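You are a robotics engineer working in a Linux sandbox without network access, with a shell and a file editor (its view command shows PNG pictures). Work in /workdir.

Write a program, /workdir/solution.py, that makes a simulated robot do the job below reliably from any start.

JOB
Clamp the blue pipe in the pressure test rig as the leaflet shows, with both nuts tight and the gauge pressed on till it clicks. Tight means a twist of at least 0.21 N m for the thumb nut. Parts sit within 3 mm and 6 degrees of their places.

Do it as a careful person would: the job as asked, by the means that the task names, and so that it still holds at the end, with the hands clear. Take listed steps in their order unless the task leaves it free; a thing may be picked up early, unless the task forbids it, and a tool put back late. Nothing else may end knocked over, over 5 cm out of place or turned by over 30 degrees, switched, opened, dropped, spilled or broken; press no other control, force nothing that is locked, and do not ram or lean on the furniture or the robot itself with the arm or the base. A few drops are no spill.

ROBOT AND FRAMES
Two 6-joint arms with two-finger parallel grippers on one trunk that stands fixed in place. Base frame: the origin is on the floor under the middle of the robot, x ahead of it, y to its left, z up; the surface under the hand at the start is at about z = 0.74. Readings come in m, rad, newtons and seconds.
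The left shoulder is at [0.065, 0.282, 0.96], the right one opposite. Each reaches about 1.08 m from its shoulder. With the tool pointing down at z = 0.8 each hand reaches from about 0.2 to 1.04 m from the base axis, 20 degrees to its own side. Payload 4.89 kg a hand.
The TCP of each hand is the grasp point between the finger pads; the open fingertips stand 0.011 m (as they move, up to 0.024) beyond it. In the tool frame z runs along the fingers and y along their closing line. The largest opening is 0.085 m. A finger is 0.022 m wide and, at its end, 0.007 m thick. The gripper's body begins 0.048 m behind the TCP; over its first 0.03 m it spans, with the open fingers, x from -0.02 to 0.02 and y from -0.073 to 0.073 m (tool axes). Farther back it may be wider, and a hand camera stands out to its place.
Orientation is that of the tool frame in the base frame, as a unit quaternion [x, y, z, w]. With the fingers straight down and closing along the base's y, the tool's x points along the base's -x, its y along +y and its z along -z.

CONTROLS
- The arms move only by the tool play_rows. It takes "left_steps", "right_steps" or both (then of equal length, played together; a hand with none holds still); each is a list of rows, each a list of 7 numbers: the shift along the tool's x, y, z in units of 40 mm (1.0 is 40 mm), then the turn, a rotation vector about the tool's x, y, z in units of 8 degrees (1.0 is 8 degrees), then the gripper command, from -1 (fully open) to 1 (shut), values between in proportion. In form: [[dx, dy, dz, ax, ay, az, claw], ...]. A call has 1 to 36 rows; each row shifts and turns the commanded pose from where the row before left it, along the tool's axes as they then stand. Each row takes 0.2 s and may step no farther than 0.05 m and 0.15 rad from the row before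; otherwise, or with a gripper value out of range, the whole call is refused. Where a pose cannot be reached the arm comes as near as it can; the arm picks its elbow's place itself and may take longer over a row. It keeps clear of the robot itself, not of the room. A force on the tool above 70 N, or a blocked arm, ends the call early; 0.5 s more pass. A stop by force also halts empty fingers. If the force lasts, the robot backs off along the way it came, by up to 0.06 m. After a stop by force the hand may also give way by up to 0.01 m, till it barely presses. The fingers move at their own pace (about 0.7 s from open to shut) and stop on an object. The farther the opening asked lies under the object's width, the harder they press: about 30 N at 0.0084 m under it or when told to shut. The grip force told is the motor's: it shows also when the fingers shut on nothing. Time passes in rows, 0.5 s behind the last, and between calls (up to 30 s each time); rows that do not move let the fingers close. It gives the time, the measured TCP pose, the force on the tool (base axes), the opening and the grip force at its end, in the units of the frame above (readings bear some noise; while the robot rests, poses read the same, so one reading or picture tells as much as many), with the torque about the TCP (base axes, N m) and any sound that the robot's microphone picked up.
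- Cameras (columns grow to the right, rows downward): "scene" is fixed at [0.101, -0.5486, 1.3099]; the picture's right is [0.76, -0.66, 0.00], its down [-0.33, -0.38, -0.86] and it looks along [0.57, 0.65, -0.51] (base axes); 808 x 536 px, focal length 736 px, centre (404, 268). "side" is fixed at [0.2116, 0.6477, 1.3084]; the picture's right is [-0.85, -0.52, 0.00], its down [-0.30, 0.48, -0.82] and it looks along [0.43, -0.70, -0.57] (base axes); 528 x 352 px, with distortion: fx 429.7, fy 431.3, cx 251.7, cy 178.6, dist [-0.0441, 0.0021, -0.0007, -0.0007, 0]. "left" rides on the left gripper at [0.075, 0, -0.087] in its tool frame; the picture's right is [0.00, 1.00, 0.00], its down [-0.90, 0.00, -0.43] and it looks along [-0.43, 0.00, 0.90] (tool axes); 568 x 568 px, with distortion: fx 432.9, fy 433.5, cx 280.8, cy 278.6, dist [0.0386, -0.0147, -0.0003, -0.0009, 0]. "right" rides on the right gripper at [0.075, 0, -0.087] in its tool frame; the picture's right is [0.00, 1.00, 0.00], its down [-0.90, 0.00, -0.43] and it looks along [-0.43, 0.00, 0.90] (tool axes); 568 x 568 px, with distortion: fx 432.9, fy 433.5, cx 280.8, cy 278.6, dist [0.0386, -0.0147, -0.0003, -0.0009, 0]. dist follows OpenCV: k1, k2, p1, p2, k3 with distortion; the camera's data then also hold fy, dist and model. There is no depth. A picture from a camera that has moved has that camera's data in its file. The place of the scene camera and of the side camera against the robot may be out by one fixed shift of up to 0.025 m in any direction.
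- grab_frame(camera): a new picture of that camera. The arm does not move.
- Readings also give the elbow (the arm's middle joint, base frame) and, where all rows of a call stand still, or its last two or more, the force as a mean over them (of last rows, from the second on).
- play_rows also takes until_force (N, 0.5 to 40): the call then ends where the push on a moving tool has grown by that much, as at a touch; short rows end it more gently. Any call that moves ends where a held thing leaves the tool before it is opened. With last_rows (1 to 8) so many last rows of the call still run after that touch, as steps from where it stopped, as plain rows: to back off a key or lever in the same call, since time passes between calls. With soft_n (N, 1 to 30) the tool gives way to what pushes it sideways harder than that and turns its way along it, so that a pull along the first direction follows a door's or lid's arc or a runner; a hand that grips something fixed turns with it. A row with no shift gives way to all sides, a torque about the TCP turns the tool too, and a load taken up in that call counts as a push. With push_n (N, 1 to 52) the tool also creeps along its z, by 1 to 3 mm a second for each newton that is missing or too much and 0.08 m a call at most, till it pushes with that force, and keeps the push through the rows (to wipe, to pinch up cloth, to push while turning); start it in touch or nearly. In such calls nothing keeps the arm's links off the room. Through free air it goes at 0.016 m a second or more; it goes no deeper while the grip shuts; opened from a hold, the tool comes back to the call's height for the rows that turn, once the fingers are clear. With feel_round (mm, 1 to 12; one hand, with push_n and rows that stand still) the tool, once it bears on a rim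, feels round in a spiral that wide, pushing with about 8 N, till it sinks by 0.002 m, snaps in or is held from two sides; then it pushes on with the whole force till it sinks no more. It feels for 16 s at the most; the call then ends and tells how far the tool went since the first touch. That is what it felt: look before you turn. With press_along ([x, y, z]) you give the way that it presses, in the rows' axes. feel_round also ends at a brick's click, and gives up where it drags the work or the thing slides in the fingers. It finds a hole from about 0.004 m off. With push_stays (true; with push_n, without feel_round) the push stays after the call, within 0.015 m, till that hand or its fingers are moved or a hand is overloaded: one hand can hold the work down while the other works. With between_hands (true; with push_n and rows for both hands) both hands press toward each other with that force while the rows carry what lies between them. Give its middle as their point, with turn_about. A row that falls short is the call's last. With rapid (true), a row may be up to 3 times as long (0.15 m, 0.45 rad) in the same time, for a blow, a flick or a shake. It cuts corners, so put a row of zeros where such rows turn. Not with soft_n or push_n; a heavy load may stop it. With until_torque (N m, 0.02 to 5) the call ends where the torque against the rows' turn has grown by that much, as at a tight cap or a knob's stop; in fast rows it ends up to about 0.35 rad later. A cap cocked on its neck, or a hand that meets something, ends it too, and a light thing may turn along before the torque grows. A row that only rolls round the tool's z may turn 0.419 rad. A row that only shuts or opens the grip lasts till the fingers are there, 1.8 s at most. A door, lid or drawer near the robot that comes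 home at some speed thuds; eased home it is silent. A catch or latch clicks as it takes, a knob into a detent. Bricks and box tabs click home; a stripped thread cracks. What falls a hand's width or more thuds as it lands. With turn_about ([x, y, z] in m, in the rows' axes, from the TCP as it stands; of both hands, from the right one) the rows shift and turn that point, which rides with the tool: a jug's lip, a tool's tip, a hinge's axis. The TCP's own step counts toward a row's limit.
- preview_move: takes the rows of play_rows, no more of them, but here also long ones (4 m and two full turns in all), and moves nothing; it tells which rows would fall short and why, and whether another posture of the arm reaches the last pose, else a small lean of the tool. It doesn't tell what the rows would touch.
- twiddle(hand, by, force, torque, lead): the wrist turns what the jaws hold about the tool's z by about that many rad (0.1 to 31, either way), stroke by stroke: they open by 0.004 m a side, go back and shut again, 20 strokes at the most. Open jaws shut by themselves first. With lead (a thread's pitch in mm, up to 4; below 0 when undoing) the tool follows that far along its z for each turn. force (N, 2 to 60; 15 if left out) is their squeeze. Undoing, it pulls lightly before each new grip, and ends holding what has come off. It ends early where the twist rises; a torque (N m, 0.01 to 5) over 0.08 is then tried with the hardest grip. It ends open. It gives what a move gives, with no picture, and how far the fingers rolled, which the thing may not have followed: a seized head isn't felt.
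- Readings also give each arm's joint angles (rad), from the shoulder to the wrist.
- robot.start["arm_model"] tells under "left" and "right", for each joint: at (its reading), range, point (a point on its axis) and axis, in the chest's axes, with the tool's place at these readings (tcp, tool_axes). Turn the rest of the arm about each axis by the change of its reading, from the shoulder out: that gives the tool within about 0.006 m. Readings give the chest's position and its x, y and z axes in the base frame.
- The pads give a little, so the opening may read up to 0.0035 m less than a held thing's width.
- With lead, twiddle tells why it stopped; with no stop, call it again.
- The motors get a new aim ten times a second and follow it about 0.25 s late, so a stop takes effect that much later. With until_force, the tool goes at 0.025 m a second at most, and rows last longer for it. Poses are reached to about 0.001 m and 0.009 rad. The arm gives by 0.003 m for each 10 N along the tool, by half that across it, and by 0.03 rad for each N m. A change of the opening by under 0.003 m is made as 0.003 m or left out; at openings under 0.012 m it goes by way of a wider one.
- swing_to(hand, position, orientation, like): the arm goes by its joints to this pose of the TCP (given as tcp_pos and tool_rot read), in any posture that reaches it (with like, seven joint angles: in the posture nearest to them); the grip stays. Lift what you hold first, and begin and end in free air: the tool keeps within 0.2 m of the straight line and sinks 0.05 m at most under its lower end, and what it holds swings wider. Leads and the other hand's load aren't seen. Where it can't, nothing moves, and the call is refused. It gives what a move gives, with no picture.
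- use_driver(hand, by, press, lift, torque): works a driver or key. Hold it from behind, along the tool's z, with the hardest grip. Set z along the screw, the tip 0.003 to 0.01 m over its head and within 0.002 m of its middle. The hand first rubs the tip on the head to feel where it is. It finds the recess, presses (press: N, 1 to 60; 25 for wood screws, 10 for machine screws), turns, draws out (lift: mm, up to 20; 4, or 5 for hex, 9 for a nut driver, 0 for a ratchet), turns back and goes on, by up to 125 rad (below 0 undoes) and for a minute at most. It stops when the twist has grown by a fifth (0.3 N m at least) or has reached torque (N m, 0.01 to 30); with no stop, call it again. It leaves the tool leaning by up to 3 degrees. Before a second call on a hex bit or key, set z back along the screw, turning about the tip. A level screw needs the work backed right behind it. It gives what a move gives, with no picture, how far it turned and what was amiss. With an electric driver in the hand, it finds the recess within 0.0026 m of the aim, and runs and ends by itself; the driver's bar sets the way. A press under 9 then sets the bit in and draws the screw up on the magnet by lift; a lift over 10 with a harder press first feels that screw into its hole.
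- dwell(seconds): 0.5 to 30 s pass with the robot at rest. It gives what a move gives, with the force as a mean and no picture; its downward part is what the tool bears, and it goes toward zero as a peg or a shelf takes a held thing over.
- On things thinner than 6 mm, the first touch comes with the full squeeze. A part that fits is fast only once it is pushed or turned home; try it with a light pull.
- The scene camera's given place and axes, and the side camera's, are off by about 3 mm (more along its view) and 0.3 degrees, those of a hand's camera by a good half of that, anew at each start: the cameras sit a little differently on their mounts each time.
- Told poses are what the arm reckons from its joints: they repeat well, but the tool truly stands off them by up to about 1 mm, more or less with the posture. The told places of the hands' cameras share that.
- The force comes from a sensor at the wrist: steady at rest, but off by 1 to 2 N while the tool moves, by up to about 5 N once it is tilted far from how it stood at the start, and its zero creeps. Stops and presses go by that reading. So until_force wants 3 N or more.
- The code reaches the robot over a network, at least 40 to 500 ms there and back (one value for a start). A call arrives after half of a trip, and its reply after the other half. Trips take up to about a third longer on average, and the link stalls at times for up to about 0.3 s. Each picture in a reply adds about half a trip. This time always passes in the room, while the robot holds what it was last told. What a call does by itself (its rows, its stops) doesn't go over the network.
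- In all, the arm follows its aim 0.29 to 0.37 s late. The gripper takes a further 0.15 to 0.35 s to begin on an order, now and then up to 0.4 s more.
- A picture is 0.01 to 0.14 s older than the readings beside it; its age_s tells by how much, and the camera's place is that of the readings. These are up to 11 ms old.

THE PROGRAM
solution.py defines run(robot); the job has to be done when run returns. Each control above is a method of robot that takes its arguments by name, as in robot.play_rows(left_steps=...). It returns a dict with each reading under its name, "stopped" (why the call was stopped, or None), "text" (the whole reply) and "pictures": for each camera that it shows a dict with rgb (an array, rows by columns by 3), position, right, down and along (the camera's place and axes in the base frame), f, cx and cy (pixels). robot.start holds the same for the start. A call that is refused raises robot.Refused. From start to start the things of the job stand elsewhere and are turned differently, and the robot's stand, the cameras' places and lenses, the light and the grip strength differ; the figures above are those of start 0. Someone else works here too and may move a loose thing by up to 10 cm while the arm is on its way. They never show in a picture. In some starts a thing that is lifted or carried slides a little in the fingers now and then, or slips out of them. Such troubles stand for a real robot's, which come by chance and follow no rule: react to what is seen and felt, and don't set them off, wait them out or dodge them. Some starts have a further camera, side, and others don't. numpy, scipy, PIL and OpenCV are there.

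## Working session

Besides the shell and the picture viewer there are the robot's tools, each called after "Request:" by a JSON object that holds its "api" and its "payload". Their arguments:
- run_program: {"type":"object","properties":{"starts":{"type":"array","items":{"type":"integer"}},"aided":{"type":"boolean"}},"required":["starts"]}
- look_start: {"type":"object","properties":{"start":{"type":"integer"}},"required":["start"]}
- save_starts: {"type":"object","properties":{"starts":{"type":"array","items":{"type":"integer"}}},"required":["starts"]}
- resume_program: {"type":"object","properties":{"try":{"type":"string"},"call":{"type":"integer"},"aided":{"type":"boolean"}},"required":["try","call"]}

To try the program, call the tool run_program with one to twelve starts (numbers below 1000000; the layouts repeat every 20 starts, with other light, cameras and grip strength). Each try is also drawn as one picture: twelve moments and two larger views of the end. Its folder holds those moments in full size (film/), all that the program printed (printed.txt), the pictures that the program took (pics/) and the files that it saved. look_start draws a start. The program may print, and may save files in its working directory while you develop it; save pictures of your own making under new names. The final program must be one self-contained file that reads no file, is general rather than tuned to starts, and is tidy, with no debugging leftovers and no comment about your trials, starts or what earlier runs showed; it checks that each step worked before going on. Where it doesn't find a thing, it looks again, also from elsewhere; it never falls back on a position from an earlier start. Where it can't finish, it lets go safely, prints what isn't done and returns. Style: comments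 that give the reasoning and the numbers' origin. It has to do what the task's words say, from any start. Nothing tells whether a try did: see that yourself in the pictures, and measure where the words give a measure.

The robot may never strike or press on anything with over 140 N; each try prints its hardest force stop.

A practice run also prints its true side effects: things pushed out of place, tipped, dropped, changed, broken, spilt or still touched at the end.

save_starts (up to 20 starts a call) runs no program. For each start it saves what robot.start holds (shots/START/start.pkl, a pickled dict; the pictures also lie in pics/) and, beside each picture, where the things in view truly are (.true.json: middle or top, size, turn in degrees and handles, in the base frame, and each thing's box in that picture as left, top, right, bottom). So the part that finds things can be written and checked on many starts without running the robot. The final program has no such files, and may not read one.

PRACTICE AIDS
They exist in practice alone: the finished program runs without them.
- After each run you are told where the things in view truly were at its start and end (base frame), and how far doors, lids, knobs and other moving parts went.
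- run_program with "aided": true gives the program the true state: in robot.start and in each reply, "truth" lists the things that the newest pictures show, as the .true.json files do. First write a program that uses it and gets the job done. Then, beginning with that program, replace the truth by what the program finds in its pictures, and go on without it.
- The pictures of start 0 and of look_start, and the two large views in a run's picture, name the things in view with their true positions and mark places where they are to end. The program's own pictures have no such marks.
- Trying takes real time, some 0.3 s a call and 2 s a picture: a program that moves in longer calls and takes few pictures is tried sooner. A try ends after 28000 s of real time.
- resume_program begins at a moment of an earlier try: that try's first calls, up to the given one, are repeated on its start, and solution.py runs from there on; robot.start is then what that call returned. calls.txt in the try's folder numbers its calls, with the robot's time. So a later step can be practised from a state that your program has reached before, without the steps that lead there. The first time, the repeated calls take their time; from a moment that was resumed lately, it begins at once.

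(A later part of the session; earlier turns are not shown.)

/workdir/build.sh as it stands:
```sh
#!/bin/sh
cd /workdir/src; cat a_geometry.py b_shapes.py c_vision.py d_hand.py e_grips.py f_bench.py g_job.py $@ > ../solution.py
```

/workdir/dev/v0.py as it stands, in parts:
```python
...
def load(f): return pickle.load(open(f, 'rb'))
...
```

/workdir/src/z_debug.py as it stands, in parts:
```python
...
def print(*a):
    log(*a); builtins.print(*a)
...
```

Request:
{"api": "run_program", "payload": {"starts": [110,111,112,113,114,115,116,117,118,119,120,121]}}

```text
start 110: the program ran to its end; ended at 877 s after 369 calls; force stops 0; side effects: none; picture: runs/052_start110/film.png
truly, at the start (base frame, m): pipe test base middle [0.512, 0.074, 0.83], turned 163.0 degrees; seal ring middle [0.461, 0.183, 0.745], turned 82.0 degrees; water pipe middle [0.311, 0.071, 0.795], turned 36.0 degrees; end plug middle [0.597, 0.323, 0.766], turned 36.0 degrees; clamp bar middle [0.572, -0.113, 0.746], turned -125.0 degrees; thumb nut middle [0.463, -0.226, 0.747], turned 79.0 degrees; thumb nut middle [0.471, -0.368, 0.747], turned 121.0 degrees; pressure gauge middle [0.421, -0.074, 0.765], turned -121.0 degrees; gauge holder middle [0.61, -0.31, 0.751], turned -90.0 degrees; leaflet middle [0.843, 0.029, 0.873], turned -88.0 degrees
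truly, at the end (base frame, m): pipe test base middle [0.512, 0.074, 0.83], turned 163.0 degrees; seal ring middle [0.512, 0.074, 0.763], turned 24.0 degrees; water pipe middle [0.512, 0.073, 0.823], turned 17.0 degrees; end plug middle [0.512, 0.074, 0.89], turned 14.0 degrees; clamp bar middle [0.512, 0.074, 0.894], turned -17.0 degrees; thumb nut middle [0.557, 0.06, 0.907], turned 103.0 degrees; thumb nut middle [0.467, 0.088, 0.907], turned 117.0 degrees; pressure gauge middle [0.512, 0.074, 0.925], turned -117.0 degrees; gauge holder middle [0.61, -0.31, 0.751], turned -90.0 degrees
The pipe is clamped, both nuts are tight and the gauge has clicked on.

start 111: the program ran to its end; ended at 834 s after 343 calls; force stops 0; side effects: none; picture: runs/052_start111/film.png
truly, at the start (base frame, m): pipe test base middle [0.465, -0.028, 0.83], turned 55.0 degrees; seal ring middle [0.652, -0.073, 0.745], turned -136.0 degrees; water pipe middle [0.742, 0.257, 0.795], turned -110.0 degrees; end plug middle [0.563, 0.126, 0.766], turned 42.0 degrees; clamp bar middle [0.397, -0.212, 0.746], turned 105.0 degrees; thumb nut middle [0.494, -0.254, 0.747], turned -40.0 degrees; thumb nut middle [0.727, -0.018, 0.747], turned 25.0 degrees; pressure gauge middle [0.609, -0.243, 0.765], turned 113.0 degrees; gauge holder middle [0.66, -0.36, 0.751], turned -90.0 degrees; leaflet middle [0.896, -0.005, 0.873], turned -89.0 degrees; pellet jar middle [0.95, 0.35, 0.787], turned -89.0 degrees
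truly, at the end (base frame, m): pipe test base middle [0.465, -0.027, 0.83], turned 55.0 degrees; seal ring middle [0.465, -0.027, 0.763], turned -96.0 degrees; water pipe middle [0.465, -0.028, 0.823], turned -95.0 degrees; end plug middle [0.464, -0.028, 0.89], turned 19.0 degrees; clamp bar middle [0.465, -0.028, 0.894], turned -125.0 degrees; thumb nut middle [0.492, 0.011, 0.907], turned -20.0 degrees; thumb nut middle [0.438, -0.066, 0.907], turned 1.0 degrees; pressure gauge middle [0.464, -0.028, 0.925], turned 133.0 degrees; gauge holder middle [0.66, -0.36, 0.751], turned -90.0 degrees
The pipe is clamped, both nuts are tight and the gauge has clicked on.

start 112: the program ran to its end; ended at 874 s after 343 calls; force stops 0; side effects: none; picture: runs/052_start112/film.png
truly, at the start (base frame, m): pipe test base middle [0.658, -0.011, 0.83], turned -82.0 degrees; seal ring middle [0.533, 0.02, 0.745], turned -139.0 degrees; water pipe middle [0.709, 0.127, 0.795], turned -17.0 degrees; end plug middle [0.761, -0.059, 0.766], turned 5.0 degrees; clamp bar middle [0.534, -0.267, 0.746], turned 143.0 degrees; thumb nut middle [0.827, -0.385, 0.747], turned -102.0 degrees; thumb nut middle [0.728, -0.283, 0.747], turned -90.0 degrees; pressure gauge middle [0.646, -0.183, 0.765], turned -111.0 degrees; gauge holder middle [0.71, -0.36, 0.751], turned -90.0 degrees
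truly, at the end (base frame, m): pipe test base middle [0.658, -0.011, 0.83], turned -82.0 degrees; seal ring middle [0.658, -0.011, 0.763], turned -71.0 degrees; water pipe middle [0.658, -0.01, 0.823], turned -28.0 degrees; end plug middle [0.658, -0.011, 0.89], turned -2.0 degrees; clamp bar middle [0.658, -0.011, 0.894], turned -82.0 degrees; thumb nut middle [0.651, 0.036, 0.907], turned -79.0 degrees; thumb nut middle [0.665, -0.057, 0.907], turned -105.0 degrees; pressure gauge middle [0.658, -0.011, 0.925], turned -98.0 degrees
The pipe is clamped, both nuts are tight and the gauge has clicked on.

start 113: the program ran to its end; ended at 1347 s after 516 calls; force stops 0; side effects: none; picture: runs/052_start113/film.png
truly, at the start (base frame, m): pipe test base middle [0.64, 0.15, 0.83], turned 5.0 degrees; seal ring middle [0.498, 0.026, 0.745], turned -53.0 degrees; water pipe middle [0.477, 0.147, 0.795], turned 35.0 degrees; end plug middle [0.412, 0.246, 0.766], turned 76.0 degrees; clamp bar middle [0.445, -0.285, 0.746], turned -136.0 degrees; thumb nut middle [0.578, -0.061, 0.747], turned -46.0 degrees; thumb nut middle [0.736, -0.311, 0.747], turned 93.0 degrees; pressure gauge middle [0.724, -0.088, 0.765], turned -112.0 degrees; gauge holder middle [0.66, -0.31, 0.751], turned -90.0 degrees; pellet jar middle [0.95, 0.4, 0.787], turned -89.0 degrees
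truly, at the end (base frame, m): pipe test base middle [0.64, 0.15, 0.83], turned 5.0 degrees; seal ring middle [0.64, 0.15, 0.763], turned -84.0 degrees; water pipe middle [0.64, 0.15, 0.823], turned -176.0 degrees; end plug middle [0.64, 0.15, 0.89], turned 72.0 degrees; clamp bar middle [0.639, 0.15, 0.894], turned -175.0 degrees; thumb nut middle [0.687, 0.154, 0.907], turned 18.0 degrees; thumb nut middle [0.593, 0.146, 0.907], turned 69.0 degrees; pressure gauge middle [0.64, 0.15, 0.925], turned -98.0 degrees; gauge holder middle [0.66, -0.31, 0.751], turned -90.0 degrees
The pipe fell out of the fingers.
Trying again: the pipe has slipped.
The pipe fell out of the fingers.
Trying again: the bar is not where it was.
The nut 1 fell out of the fingers.
Trying again: the nut has slipped.
The nut 1 fell out of the fingers.
Trying again: the nut has slipped.
The pipe is clamped, both nuts are tight and the gauge has clicked on.

start 114: the program ran to its end; ended at 875 s after 342 calls; force stops 0; side effects: none; picture: runs/052_start114/film.png
truly, at the start (base frame, m): pipe test base middle [0.614, 0.176, 0.83], turned 102.0 degrees; seal ring middle [0.417, 0.319, 0.745], turned -94.0 degrees; water pipe middle [0.489, 0.193, 0.795], turned -85.0 degrees; end plug middle [0.63, 0.365, 0.766], turned 93.0 degrees; clamp bar middle [0.748, -0.148, 0.746], turned -158.0 degrees; thumb nut middle [0.411, 0.219, 0.747], turned -67.0 degrees; thumb nut middle [0.382, 0.144, 0.747], turned -175.0 degrees; pressure gauge middle [0.506, 0.051, 0.765], turned 28.0 degrees; gauge holder middle [0.61, -0.11, 0.751], turned -90.0 degrees; leaflet middle [0.817, 0.181, 0.873], turned -80.0 degrees
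truly, at the end (base frame, m): pipe test base middle [0.614, 0.176, 0.83], turned 102.0 degrees; seal ring middle [0.615, 0.176, 0.763], turned -178.0 degrees; water pipe middle [0.614, 0.175, 0.823], turned -106.0 degrees; end plug middle [0.613, 0.175, 0.89], turned 85.0 degrees; clamp bar middle [0.613, 0.176, 0.894], turned -79.0 degrees; thumb nut middle [0.624, 0.13, 0.907], turned -82.0 degrees; thumb nut middle [0.605, 0.222, 0.907], turned 130.0 degrees; pressure gauge middle [0.613, 0.175, 0.925], turned 39.0 degrees
The pipe is clamped, both nuts are tight and the gauge has clicked on.

start 115: the program ran to its end; ended at 908 s after 367 calls; force stops 0; side effects: none; picture: runs/052_start115/film.png
truly, at the start (base frame, m): pipe test base middle [0.466, -0.12, 0.83], turned 155.0 degrees; seal ring middle [0.7, 0.151, 0.745], turned 117.0 degrees; water pipe middle [0.602, 0.093, 0.795], turned 7.0 degrees; end plug middle [0.642, -0.034, 0.766], turned 166.0 degrees; clamp bar middle [0.514, -0.297, 0.746], turned 45.0 degrees; thumb nut middle [0.751, -0.307, 0.747], turned -52.0 degrees; thumb nut middle [0.682, -0.178, 0.747], turned -90.0 degrees; pressure gauge middle [0.489, -0.439, 0.765], turned 112.0 degrees; gauge holder middle [0.66, -0.36, 0.751], turned -90.0 degrees; leaflet middle [0.897, -0.04, 0.873], turned -86.0 degrees
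truly, at the end (base frame, m): pipe test base middle [0.466, -0.119, 0.83], turned 155.0 degrees; seal ring middle [0.467, -0.12, 0.763], turned 115.0 degrees; water pipe middle [0.466, -0.119, 0.823], turned -6.0 degrees; end plug middle [0.466, -0.119, 0.89], turned 158.0 degrees; clamp bar middle [0.466, -0.12, 0.894], turned -26.0 degrees; thumb nut middle [0.509, -0.139, 0.907], turned -33.0 degrees; thumb nut middle [0.424, -0.099, 0.907], turned -123.0 degrees; pressure gauge middle [0.466, -0.119, 0.925], turned 158.0 degrees; gauge holder middle [0.66, -0.36, 0.751], turned -90.0 degrees
The pipe is clamped, both nuts are tight and the gauge has clicked on.

start 116: the program ran to its end; ended at 1075 s after 477 calls; force stops 0; side effects: none; picture: runs/052_start116/film.png
truly, at the start (base frame, m): pipe test base middle [0.638, -0.052, 0.83], turned -105.0 degrees; seal ring middle [0.571, 0.12, 0.745], turned -144.0 degrees; water pipe middle [0.762, -0.013, 0.795], turned -142.0 degrees; end plug middle [0.672, 0.107, 0.766], turned 106.0 degrees; clamp bar middle [0.738, -0.234, 0.746], turned 84.0 degrees; thumb nut middle [0.41, -0.121, 0.747], turned 115.0 degrees; thumb nut middle [0.515, 0.019, 0.747], turned -18.0 degrees; pressure gauge middle [0.601, -0.35, 0.765], turned 50.0 degrees; gauge holder middle [0.71, -0.36, 0.751], turned -90.0 degrees
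truly, at the end (base frame, m): pipe test base middle [0.638, -0.052, 0.83], turned -105.0 degrees; seal ring middle [0.638, -0.053, 0.763], turned -87.0 degrees; water pipe middle [0.639, -0.052, 0.823], turned -134.0 degrees; end plug middle [0.639, -0.052, 0.89], turned 82.0 degrees; clamp bar middle [0.638, -0.053, 0.894], turned 74.0 degrees; thumb nut middle [0.626, -0.098, 0.907], turned 110.0 degrees; thumb nut middle [0.651, -0.007, 0.907], turned -84.0 degrees; pressure gauge middle [0.639, -0.052, 0.925], turned 75.0 degrees
Trying again: the ring doesn't go on.
The pipe is clamped, both nuts are tight and the gauge has clicked on.

start 117: the program ran to its end; ended at 943 s after 388 calls; force stops 0; side effects: none; picture: runs/052_start117/film.png
truly, at the start (base frame, m): pipe test base middle [0.664, -0.031, 0.83], turned 168.0 degrees; seal ring middle [0.665, 0.197, 0.745], turned 29.0 degrees; water pipe middle [0.723, 0.091, 0.795], turned 87.0 degrees; end plug middle [0.561, 0.13, 0.766], turned 34.0 degrees; clamp bar middle [0.544, -0.325, 0.746], turned 7.0 degrees; thumb nut middle [0.538, -0.146, 0.747], turned 149.0 degrees; thumb nut middle [0.59, -0.155, 0.747], turned 82.0 degrees; pressure gauge middle [0.4, -0.12, 0.765], turned -114.0 degrees; gauge holder middle [0.66, -0.36, 0.751], turned -90.0 degrees; pellet jar middle [0.95, 0.35, 0.787], turned -89.0 degrees; leaflet middle [0.89, -0.115, 0.873], turned -87.0 degrees
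truly, at the end (base frame, m): pipe test base middle [0.664, -0.031, 0.83], turned 168.0 degrees; seal ring middle [0.664, -0.03, 0.763], turned 31.0 degrees; water pipe middle [0.663, -0.031, 0.823], turned 78.0 degrees; end plug middle [0.663, -0.031, 0.89], turned 17.0 degrees; clamp bar middle [0.664, -0.031, 0.894], turned -12.0 degrees; thumb nut middle [0.618, -0.021, 0.907], turned 106.0 degrees; thumb nut middle [0.71, -0.041, 0.907], turned 78.0 degrees; pressure gauge middle [0.663, -0.031, 0.925], turned -123.0 degrees; gauge holder middle [0.66, -0.36, 0.751], turned -90.0 degrees
The pipe is clamped, both nuts are tight and the gauge has clicked on.

start 118: the program ran to its end; ended at 1120 s after 463 calls; force stops 0; side effects: none; picture: runs/052_start118/film.png
truly, at the start (base frame, m): pipe test base middle [0.687, 0.243, 0.83], turned -7.0 degrees; seal ring middle [0.453, 0.215, 0.745], turned 172.0 degrees; water pipe middle [0.641, 0.428, 0.795], turned -42.0 degrees; end plug middle [0.554, 0.228, 0.766], turned -61.0 degrees; clamp bar middle [0.598, 0.033, 0.746], turned -130.0 degrees; thumb nut middle [0.46, 0.08, 0.747], turned -142.0 degrees; thumb nut middle [0.7, -0.024, 0.747], turned 123.0 degrees; pressure gauge middle [0.683, -0.105, 0.765], turned 41.0 degrees; gauge holder middle [0.66, -0.21, 0.751], turned -90.0 degrees; leaflet middle [0.886, 0.066, 0.873], turned -89.0 degrees
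truly, at the end (base frame, m): pipe test base middle [0.687, 0.243, 0.83], turned -7.0 degrees; seal ring middle [0.687, 0.243, 0.763], turned -178.0 degrees; water pipe middle [0.687, 0.243, 0.823], turned -55.0 degrees; end plug middle [0.686, 0.243, 0.89], turned -60.0 degrees; clamp bar middle [0.686, 0.243, 0.894], turned 173.0 degrees; thumb nut middle [0.64, 0.249, 0.907], turned -162.0 degrees; thumb nut middle [0.734, 0.238, 0.907], turned -167.0 degrees; pressure gauge middle [0.686, 0.243, 0.925], turned 63.0 degrees
The ring fell out of the fingers.
Trying again: the ring has slipped.
The pipe is clamped, both nuts are tight and the gauge has clicked on.

start 119: the program ran to its end; ended at 1105 s after 389 calls; force stops 0; side effects: none; picture: runs/052_start119/film.png
truly, at the start (base frame, m): pipe test base middle [0.651, 0.092, 0.83], turned 16.0 degrees; seal ring middle [0.5, 0.05, 0.745], turned -179.0 degrees; water pipe middle [0.732, 0.216, 0.795], turned 120.0 degrees; end plug middle [0.636, 0.264, 0.766], turned -68.0 degrees; clamp bar middle [0.564, -0.118, 0.746], turned -64.0 degrees; thumb nut middle [0.721, -0.223, 0.747], turned -59.0 degrees; thumb nut middle [0.668, -0.006, 0.747], turned -96.0 degrees; pressure gauge middle [0.577, -0.31, 0.765], turned 30.0 degrees; gauge holder middle [0.71, -0.31, 0.751], turned -90.0 degrees; pellet jar middle [1.0, 0.4, 0.787], turned -89.0 degrees; leaflet middle [0.949, 0.069, 0.873], turned -86.0 degrees
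truly, at the end (base frame, m): pipe test base middle [0.651, 0.092, 0.83], turned 16.0 degrees; seal ring middle [0.651, 0.092, 0.763], turned 148.0 degrees; water pipe middle [0.651, 0.093, 0.823], turned 107.0 degrees; end plug middle [0.65, 0.093, 0.89], turned -81.0 degrees; clamp bar middle [0.651, 0.092, 0.894], turned 16.0 degrees; thumb nut middle [0.696, 0.105, 0.907], turned -83.0 degrees; thumb nut middle [0.606, 0.079, 0.907], turned -98.0 degrees; pressure gauge middle [0.65, 0.093, 0.925], turned 63.0 degrees
The pipe is clamped, both nuts are tight and the gauge has clicked on.

start 120: the program ran to its end; ended at 942 s after 388 calls; force stops 0; side effects: none; picture: runs/052_start120/film.png
truly, at the start (base frame, m): pipe test base middle [0.544, 0.098, 0.83], turned 160.0 degrees; seal ring middle [0.486, 0.263, 0.745], turned 151.0 degrees; water pipe middle [0.695, 0.104, 0.795], turned -138.0 degrees; end plug middle [0.688, 0.241, 0.766], turned -34.0 degrees; clamp bar middle [0.721, -0.089, 0.746], turned 105.0 degrees; thumb nut middle [0.417, -0.093, 0.747], turned 143.0 degrees; thumb nut middle [0.638, -0.109, 0.747], turned 129.0 degrees; pressure gauge middle [0.768, -0.223, 0.765], turned 143.0 degrees; gauge holder middle [0.66, -0.26, 0.751], turned -90.0 degrees; leaflet middle [0.914, 0.06, 0.873], turned -91.0 degrees; pellet jar middle [0.95, 0.45, 0.787], turned -89.0 degrees
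truly, at the end (base frame, m): pipe test base middle [0.544, 0.098, 0.83], turned 160.0 degrees; seal ring middle [0.544, 0.098, 0.763], turned 139.0 degrees; water pipe middle [0.545, 0.098, 0.823], turned -141.0 degrees; end plug middle [0.544, 0.098, 0.89], turned -45.0 degrees; clamp bar middle [0.544, 0.098, 0.894], turned -20.0 degrees; thumb nut middle [0.588, 0.081, 0.907], turned 100.0 degrees; thumb nut middle [0.5, 0.114, 0.907], turned 134.0 degrees; pressure gauge middle [0.545, 0.098, 0.925], turned -179.0 degrees
The pipe is clamped, both nuts are tight and the gauge has clicked on.

start 121: the program ran to its end; ended at 1009 s after 395 calls; force stops 0; side effects: none; picture: runs/052_start121/film.png
truly, at the start (base frame, m): pipe test base middle [0.667, 0.104, 0.83], turned -163.0 degrees; seal ring middle [0.918, 0.224, 0.745], turned -131.0 degrees; water pipe middle [0.646, -0.111, 0.795], turned -4.0 degrees; end plug middle [0.856, 0.027, 0.766], turned 98.0 degrees; clamp bar middle [0.767, -0.101, 0.746], turned 103.0 degrees; thumb nut middle [0.839, -0.155, 0.747], turned 160.0 degrees; thumb nut middle [0.909, -0.07, 0.747], turned -72.0 degrees; pressure gauge middle [0.718, -0.236, 0.765], turned -157.0 degrees; gauge holder middle [0.86, -0.36, 0.751], turned -90.0 degrees
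truly, at the end (base frame, m): pipe test base middle [0.667, 0.104, 0.83], turned -163.0 degrees; seal ring middle [0.667, 0.104, 0.763], turned -176.0 degrees; water pipe middle [0.667, 0.103, 0.823], turned 18.0 degrees; end plug middle [0.666, 0.104, 0.89], turned 96.0 degrees; clamp bar middle [0.666, 0.103, 0.894], turned 17.0 degrees; thumb nut middle [0.712, 0.118, 0.907], turned 180.0 degrees; thumb nut middle [0.622, 0.09, 0.907], turned -66.0 degrees; pressure gauge middle [0.666, 0.104, 0.925], turned -133.0 degrees
Trying again: the ring is not where it was.
The ring fell out of the fingers.
Trying again: the ring has slipped.
The nut 2 fell out of the fingers.
The pipe is clamped, both nuts are tight and the gauge has clicked on.
```

View /workdir/runs/052_start113/film.png

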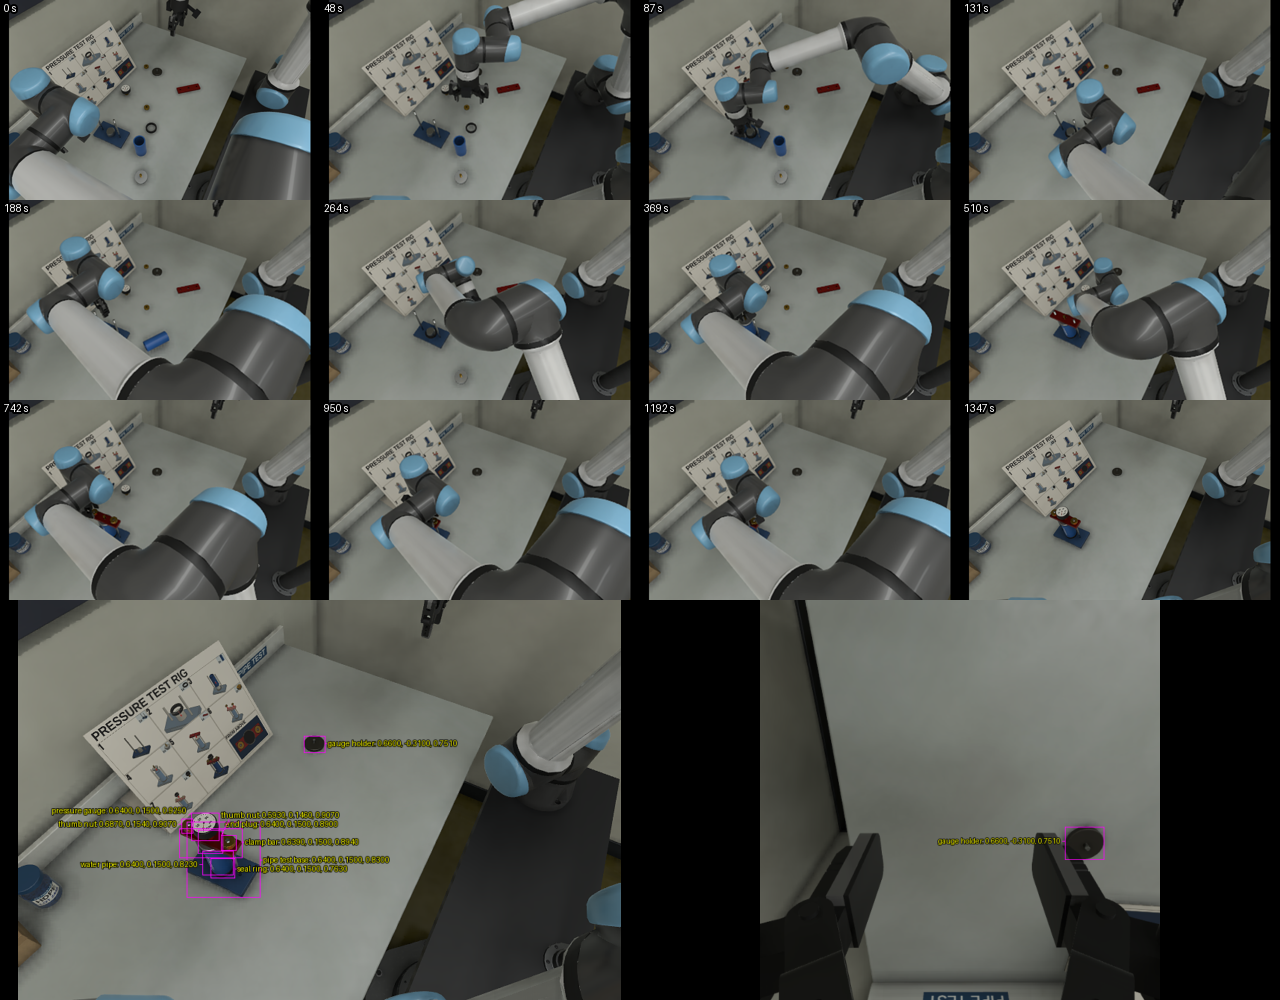

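```bash
cd /workdir && ls runs/052_start116 runs/052_start116/pics | head -40; sed -n 20,75p runs/052_start116/calls.txt | cut -c1-220; for s in runs/052_*; do echo $s; grep twiddle $s/calls.txt | tail -2 | cut -c1-200; done
```

```text
runs/052_start116:
calls.txt
film
film.png
pics
printed.txt
solution.py

runs/052_start116/pics:
000_left.json
000_left.png
000_right.json
000_right.png
000_scene.json
000_scene.png
000_side.json
000_side.png
003_left.json
003_left.png
006_left.json
006_left.png
008_left.json
008_left.png
009_left.json
009_left.png
013_right.json
013_right.png
015_right.json
015_right.png
018_right.json
018_right.png
019_right.json
019_right.png
022_right.json
022_right.png
024_right.json
024_right.png
027_right.json
027_right.png
029_right.json
20 35.5 s grab_frame
21 39.1 s play_rows
22 39.2 s grab_frame
23 42.5 s play_rows
24 42.7 s grab_frame
25 45.7 s play_rows
26 45.9 s grab_frame
27 48.0 s play_rows
28 50.7 s play_rows
29 52.5 s play_rows
30 52.6 s grab_frame
31 53.6 s play_rows
32 55.2 s play_rows
33 55.3 s grab_frame
34 56.7 s play_rows
35 57.6 s play_rows
36 60.0 s play_rows
37 62.1 s play_rows
38 62.2 s grab_frame
39 63.5 s play_rows
40 69.8 s play_rows
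41 69.9 s grab_frame
42 71.0 s play_rows
43 71.9 s play_rows
44 72.8 s play_rows
45 74.2 s play_rows
46 76.5 s play_rows
47 78.0 s play_rows
48 79.5 s play_rows
49 81.0 s play_rows
50 82.9 s play_rows
51 84.1 s play_rows
52 84.2 s grab_frame
53 85.5 s play_rows
54 91.8 s play_rows
55 91.9 s grab_frame
56 93.0 s play_rows
57 93.9 s play_rows
58 94.8 s play_rows
59 96.1 s play_rows
60 98.4 s play_rows
61 99.9 s play_rows
62 101.5 s play_rows
63 103.2 s play_rows
64 105.1 s play_rows
65 106.2 s play_rows
66 106.3 s grab_frame
67 107.6 s play_rows
68 114.0 s play_rows
69 114.1 s grab_frame
70 115.1 s play_rows
71 116.0 s play_rows
72 117.0 s play_rows
73 118.3 s play_rows
74 120.6 s play_rows
75 122.1 s play_rows
runs/052_start110
303 773.8 s twiddle
313 798.1 s twiddle
runs/052_start111
277 736.0 s twiddle
287 758.9 s twiddle
runs/052_start112
277 768.3 s twiddle
287 792.9 s twiddle
runs/052_start113
449 1217.2 s twiddle
459 1243.4 s twiddle
runs/052_start114
276 771.1 s twiddle
286 794.9 s twiddle
runs/052_start115
301 800.4 s twiddle
311 824.5 s twiddle
runs/052_start116
411 971.3 s twiddle
421 994.9 s twiddle
runs/052_start117
321 836.2 s twiddle
331 860.6 s twiddle
runs/052_start118
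396 995.4 s twiddle
406 1021.3 s twiddle
runs/052_start119
321 973.8 s twiddle
331 1001.6 s twiddle
runs/052_start120
321 831.7 s twiddle
331 856.4 s twiddle
runs/052_start121
326 885.5 s twiddle
336 909.9 s twiddle
```

```bash
cd /workdir && python3 - <<'E'
import cv2,json,numpy as np,glob
fs=sorted(glob.glob('runs/052_start116/pics/*_right.png'))
print([f.split('/')[-1][:3] for f in fs][:40])
E
cat runs/052_start116/pics/052_right.json 2>/dev/null | head -30; ./build.sh z_debug.py
```

```text
['000', '013', '015', '018', '019', '022', '024', '027', '029', '032', '037', '040', '046', '051', '064', '068', '081', '085', '100', '118', '121', '123', '125', '130', '133', '139', '143', '156', '158', '161', '163', '165', '207', '209', '211', '214', '218', '221', '227', '230']
```

Request:
{"api": "run_program", "payload": {"starts": [116,136,156], "aided": true}}

```text
start 116: the program ran to its end; ended at 950 s after 393 calls; force stops 0; side effects: none; picture: runs/053_start116/film.png
truly, at the start (base frame, m): pipe test base middle [0.638, -0.052, 0.83], turned -105.0 degrees; seal ring middle [0.571, 0.12, 0.745], turned -144.0 degrees; water pipe middle [0.762, -0.013, 0.795], turned -142.0 degrees; end plug middle [0.672, 0.107, 0.766], turned 106.0 degrees; clamp bar middle [0.738, -0.234, 0.746], turned 84.0 degrees; thumb nut middle [0.41, -0.121, 0.747], turned 115.0 degrees; thumb nut middle [0.515, 0.019, 0.747], turned -18.0 degrees; pressure gauge middle [0.601, -0.35, 0.765], turned 50.0 degrees; gauge holder middle [0.71, -0.36, 0.751], turned -90.0 degrees
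truly, at the end (base frame, m): pipe test base middle [0.638, -0.052, 0.83], turned -105.0 degrees; seal ring middle [0.638, -0.053, 0.763], turned -102.0 degrees; water pipe middle [0.639, -0.053, 0.823], turned -129.0 degrees; end plug middle [0.639, -0.052, 0.89], turned 86.0 degrees; clamp bar middle [0.639, -0.052, 0.894], turned 75.0 degrees; thumb nut middle [0.626, -0.098, 0.907], turned 47.0 degrees; thumb nut middle [0.651, -0.007, 0.907], turned -46.0 degrees; pressure gauge middle [0.639, -0.052, 0.925], turned 87.0 degrees
  CAL right base True q 0.90 [ 0.09 -0.08  0.  ] [ 0.6382 -0.0526  0.74  ]
  CAUGHT ring q 0.66 [ 0.638  -0.0528  0.7717] yaw 80 tilt 8.4
  CAL left base True q 0.74 [-0.09  0.05 -0.  ] [ 0.6383 -0.0521  0.74  ]
The pipe is clamped, both nuts are tight and the gauge has clicked on.
turns 1:34.0 2:38.4! 1:1.8! 1:2.6! 2:0.2! 1:0.0! 2:0.3! cpu 21

start 136: the program ran to its end; ended at 1082 s after 387 calls; force stops 0; side effects: none; picture: runs/053_start136/film.png
truly, at the start (base frame, m): pipe test base middle [0.638, -0.052, 0.83], turned -105.0 degrees; seal ring middle [0.571, 0.12, 0.745], turned -144.0 degrees; water pipe middle [0.762, -0.013, 0.795], turned -142.0 degrees; end plug middle [0.672, 0.107, 0.766], turned 106.0 degrees; clamp bar middle [0.738, -0.234, 0.746], turned 84.0 degrees; thumb nut middle [0.41, -0.121, 0.747], turned 115.0 degrees; thumb nut middle [0.515, 0.019, 0.747], turned -18.0 degrees; pressure gauge middle [0.601, -0.35, 0.765], turned 50.0 degrees; leaflet middle [0.935, -0.02, 0.873], turned -88.0 degrees; gauge holder middle [0.71, -0.36, 0.751], turned -90.0 degrees; pellet jar middle [1.0, 0.35, 0.787], turned -89.0 degrees
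truly, at the end (base frame, m): pipe test base middle [0.638, -0.052, 0.83], turned -105.0 degrees; seal ring middle [0.638, -0.052, 0.763], turned -103.0 degrees; water pipe middle [0.637, -0.052, 0.823], turned -135.0 degrees; end plug middle [0.637, -0.052, 0.89], turned 95.0 degrees; clamp bar middle [0.638, -0.053, 0.894], turned 74.0 degrees; thumb nut middle [0.65, -0.007, 0.907], turned 131.0 degrees; thumb nut middle [0.625, -0.098, 0.907], turned -82.0 degrees; pressure gauge middle [0.637, -0.052, 0.925], turned 87.0 degrees
  CAL right base True q 0.75 [0.05 0.2  0.  ] [ 0.6378 -0.0522  0.74  ]
  CAUGHT ring q 0.71 [ 0.6378 -0.0526  0.7733] yaw 80 tilt 8.1
  CAL left base True q 0.85 [ 0.23 -0.08 -0.01] [ 0.638  -0.0525  0.74  ]
The pipe is clamped, both nuts are tight and the gauge has clicked on.
turns 1:34.0 2:38.5! 1:1.1! 1:1.8! 2:0.0! 1:0.0! 2:0.0! cpu 22

start 156: the program ran to its end; ended at 977 s after 374 calls; force stops 0; side effects: none; picture: runs/053_start156/film.png
truly, at the start (base frame, m): pipe test base middle [0.638, -0.052, 0.83], turned -105.0 degrees; seal ring middle [0.571, 0.12, 0.745], turned -144.0 degrees; water pipe middle [0.762, -0.013, 0.795], turned -142.0 degrees; end plug middle [0.672, 0.107, 0.766], turned 106.0 degrees; clamp bar middle [0.738, -0.234, 0.746], turned 84.0 degrees; thumb nut middle [0.41, -0.121, 0.747], turned 115.0 degrees; thumb nut middle [0.515, 0.019, 0.747], turned -18.0 degrees; pressure gauge middle [0.601, -0.35, 0.765], turned 50.0 degrees; gauge holder middle [0.71, -0.36, 0.751], turned -90.0 degrees; pellet jar middle [1.0, 0.35, 0.787], turned -89.0 degrees; leaflet middle [0.935, -0.02, 0.873], turned -88.0 degrees; retain box middle [0.98, 0.51, 0.777], turned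 -96.0 degrees
truly, at the end (base frame, m): pipe test base middle [0.638, -0.052, 0.83], turned -105.0 degrees; seal ring middle [0.638, -0.052, 0.763], turned -89.0 degrees; water pipe middle [0.637, -0.052, 0.823], turned -135.0 degrees; end plug middle [0.637, -0.052, 0.89], turned 91.0 degrees; clamp bar middle [0.637, -0.052, 0.894], turned 75.0 degrees; thumb nut middle [0.625, -0.098, 0.907], turned 115.0 degrees; thumb nut middle [0.65, -0.007, 0.907], turned -73.0 degrees; pressure gauge middle [0.637, -0.052, 0.925], turned 74.0 degrees
  CAL right base True q 0.65 [ 0.32 -0.07 -0.01] [ 0.639  -0.0522  0.74  ]
  CAUGHT ring q 0.69 [ 0.6385 -0.0521  0.7768] yaw 80 tilt 13.3
  CAL left base True q 0.92 [ 0.   -0.03 -0.  ] [ 0.6388 -0.0524  0.74  ]
The pipe is clamped, both nuts are tight and the gauge has clicked on.
turns 1:34.0 2:38.3! 1:2.6! 1:0.8! 2:0.3! cpu 22
```

```bash
cd /workdir && ./build.sh && md5sum solution.py && python3 - <<'E'
import cv2,json,numpy as np,glob
ims=[]
for f in sorted(glob.glob('runs/052_start116/pics/*_right.json'))[8:24]:
    d=json.load(open(f)); r,dn,al=[np.array(d[k]) for k in ('right','down','along')]
    x=-0.9026*dn-0.4305*al; z=-0.4305*dn+0.9026*al
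    tcp=np.array(d['position'])-0.075*x+0.087*z
    print(f.split('/')[-1],tcp.round(4))
for n in ['040','046','051','064','068','081','085','100']:
    im=cv2.imread(f'runs/052_start116/pics/{n}_right.png'); cv2.putText(im,n,(5,20),0,.7,(0,255,255),2); ims.append(cv2.resize(im,(426,426)))
cv2.imwrite('tmp/a.png',np.vstack([np.hstack(ims[:4]),np.hstack(ims[4:])]))
E
grep -h "LOWER ring" runs/05[13]_*/log.txt | tr '\n' ';'
```

```text
07f0d09e8f7eccebd201bea572868d48  solution.py
029_right.json [0.5711 0.1213 0.9791]
032_right.json [0.5712 0.1212 0.979 ]
037_right.json [0.5577 0.1377 0.7999]
040_right.json [0.5583 0.1382 0.7683]
046_right.json [ 0.6219 -0.0176  0.9734]
051_right.json [ 0.6165 -0.0465  0.836 ]
064_right.json [ 0.6218 -0.0173  0.9731]
068_right.json [ 0.6171 -0.0469  0.8364]
081_right.json [ 0.6221 -0.0174  0.9737]
085_right.json [ 0.6173 -0.0469  0.8362]
100_right.json [0.4615 0.2324 0.8088]
118_right.json [ 0.6385 -0.0503  0.9806]
121_right.json [ 0.6387 -0.0504  0.9799]
123_right.json [0.4795 0.2214 0.9797]
125_right.json [0.4801 0.2211 0.9798]
130_right.json [0.4619 0.2363 0.7999]
  LOWER ring left 0.0;  LOWER ring left -0.6;  LOWER ring left -0.2;  LOWER ring left -0.3;  LOWER ring left -1.0;  LOWER ring left 1.0;  LOWER ring left -0.2;  LOWER ring left -0.3;  LOWER ring left -0.3;  LOWER ring left -0.2;  LOWER ring left -0.9;  LOWER ring left 0.9;  LOWER ring left -0.6;  LOWER ring left -0.5;  LOWER ring left -0.5;
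```

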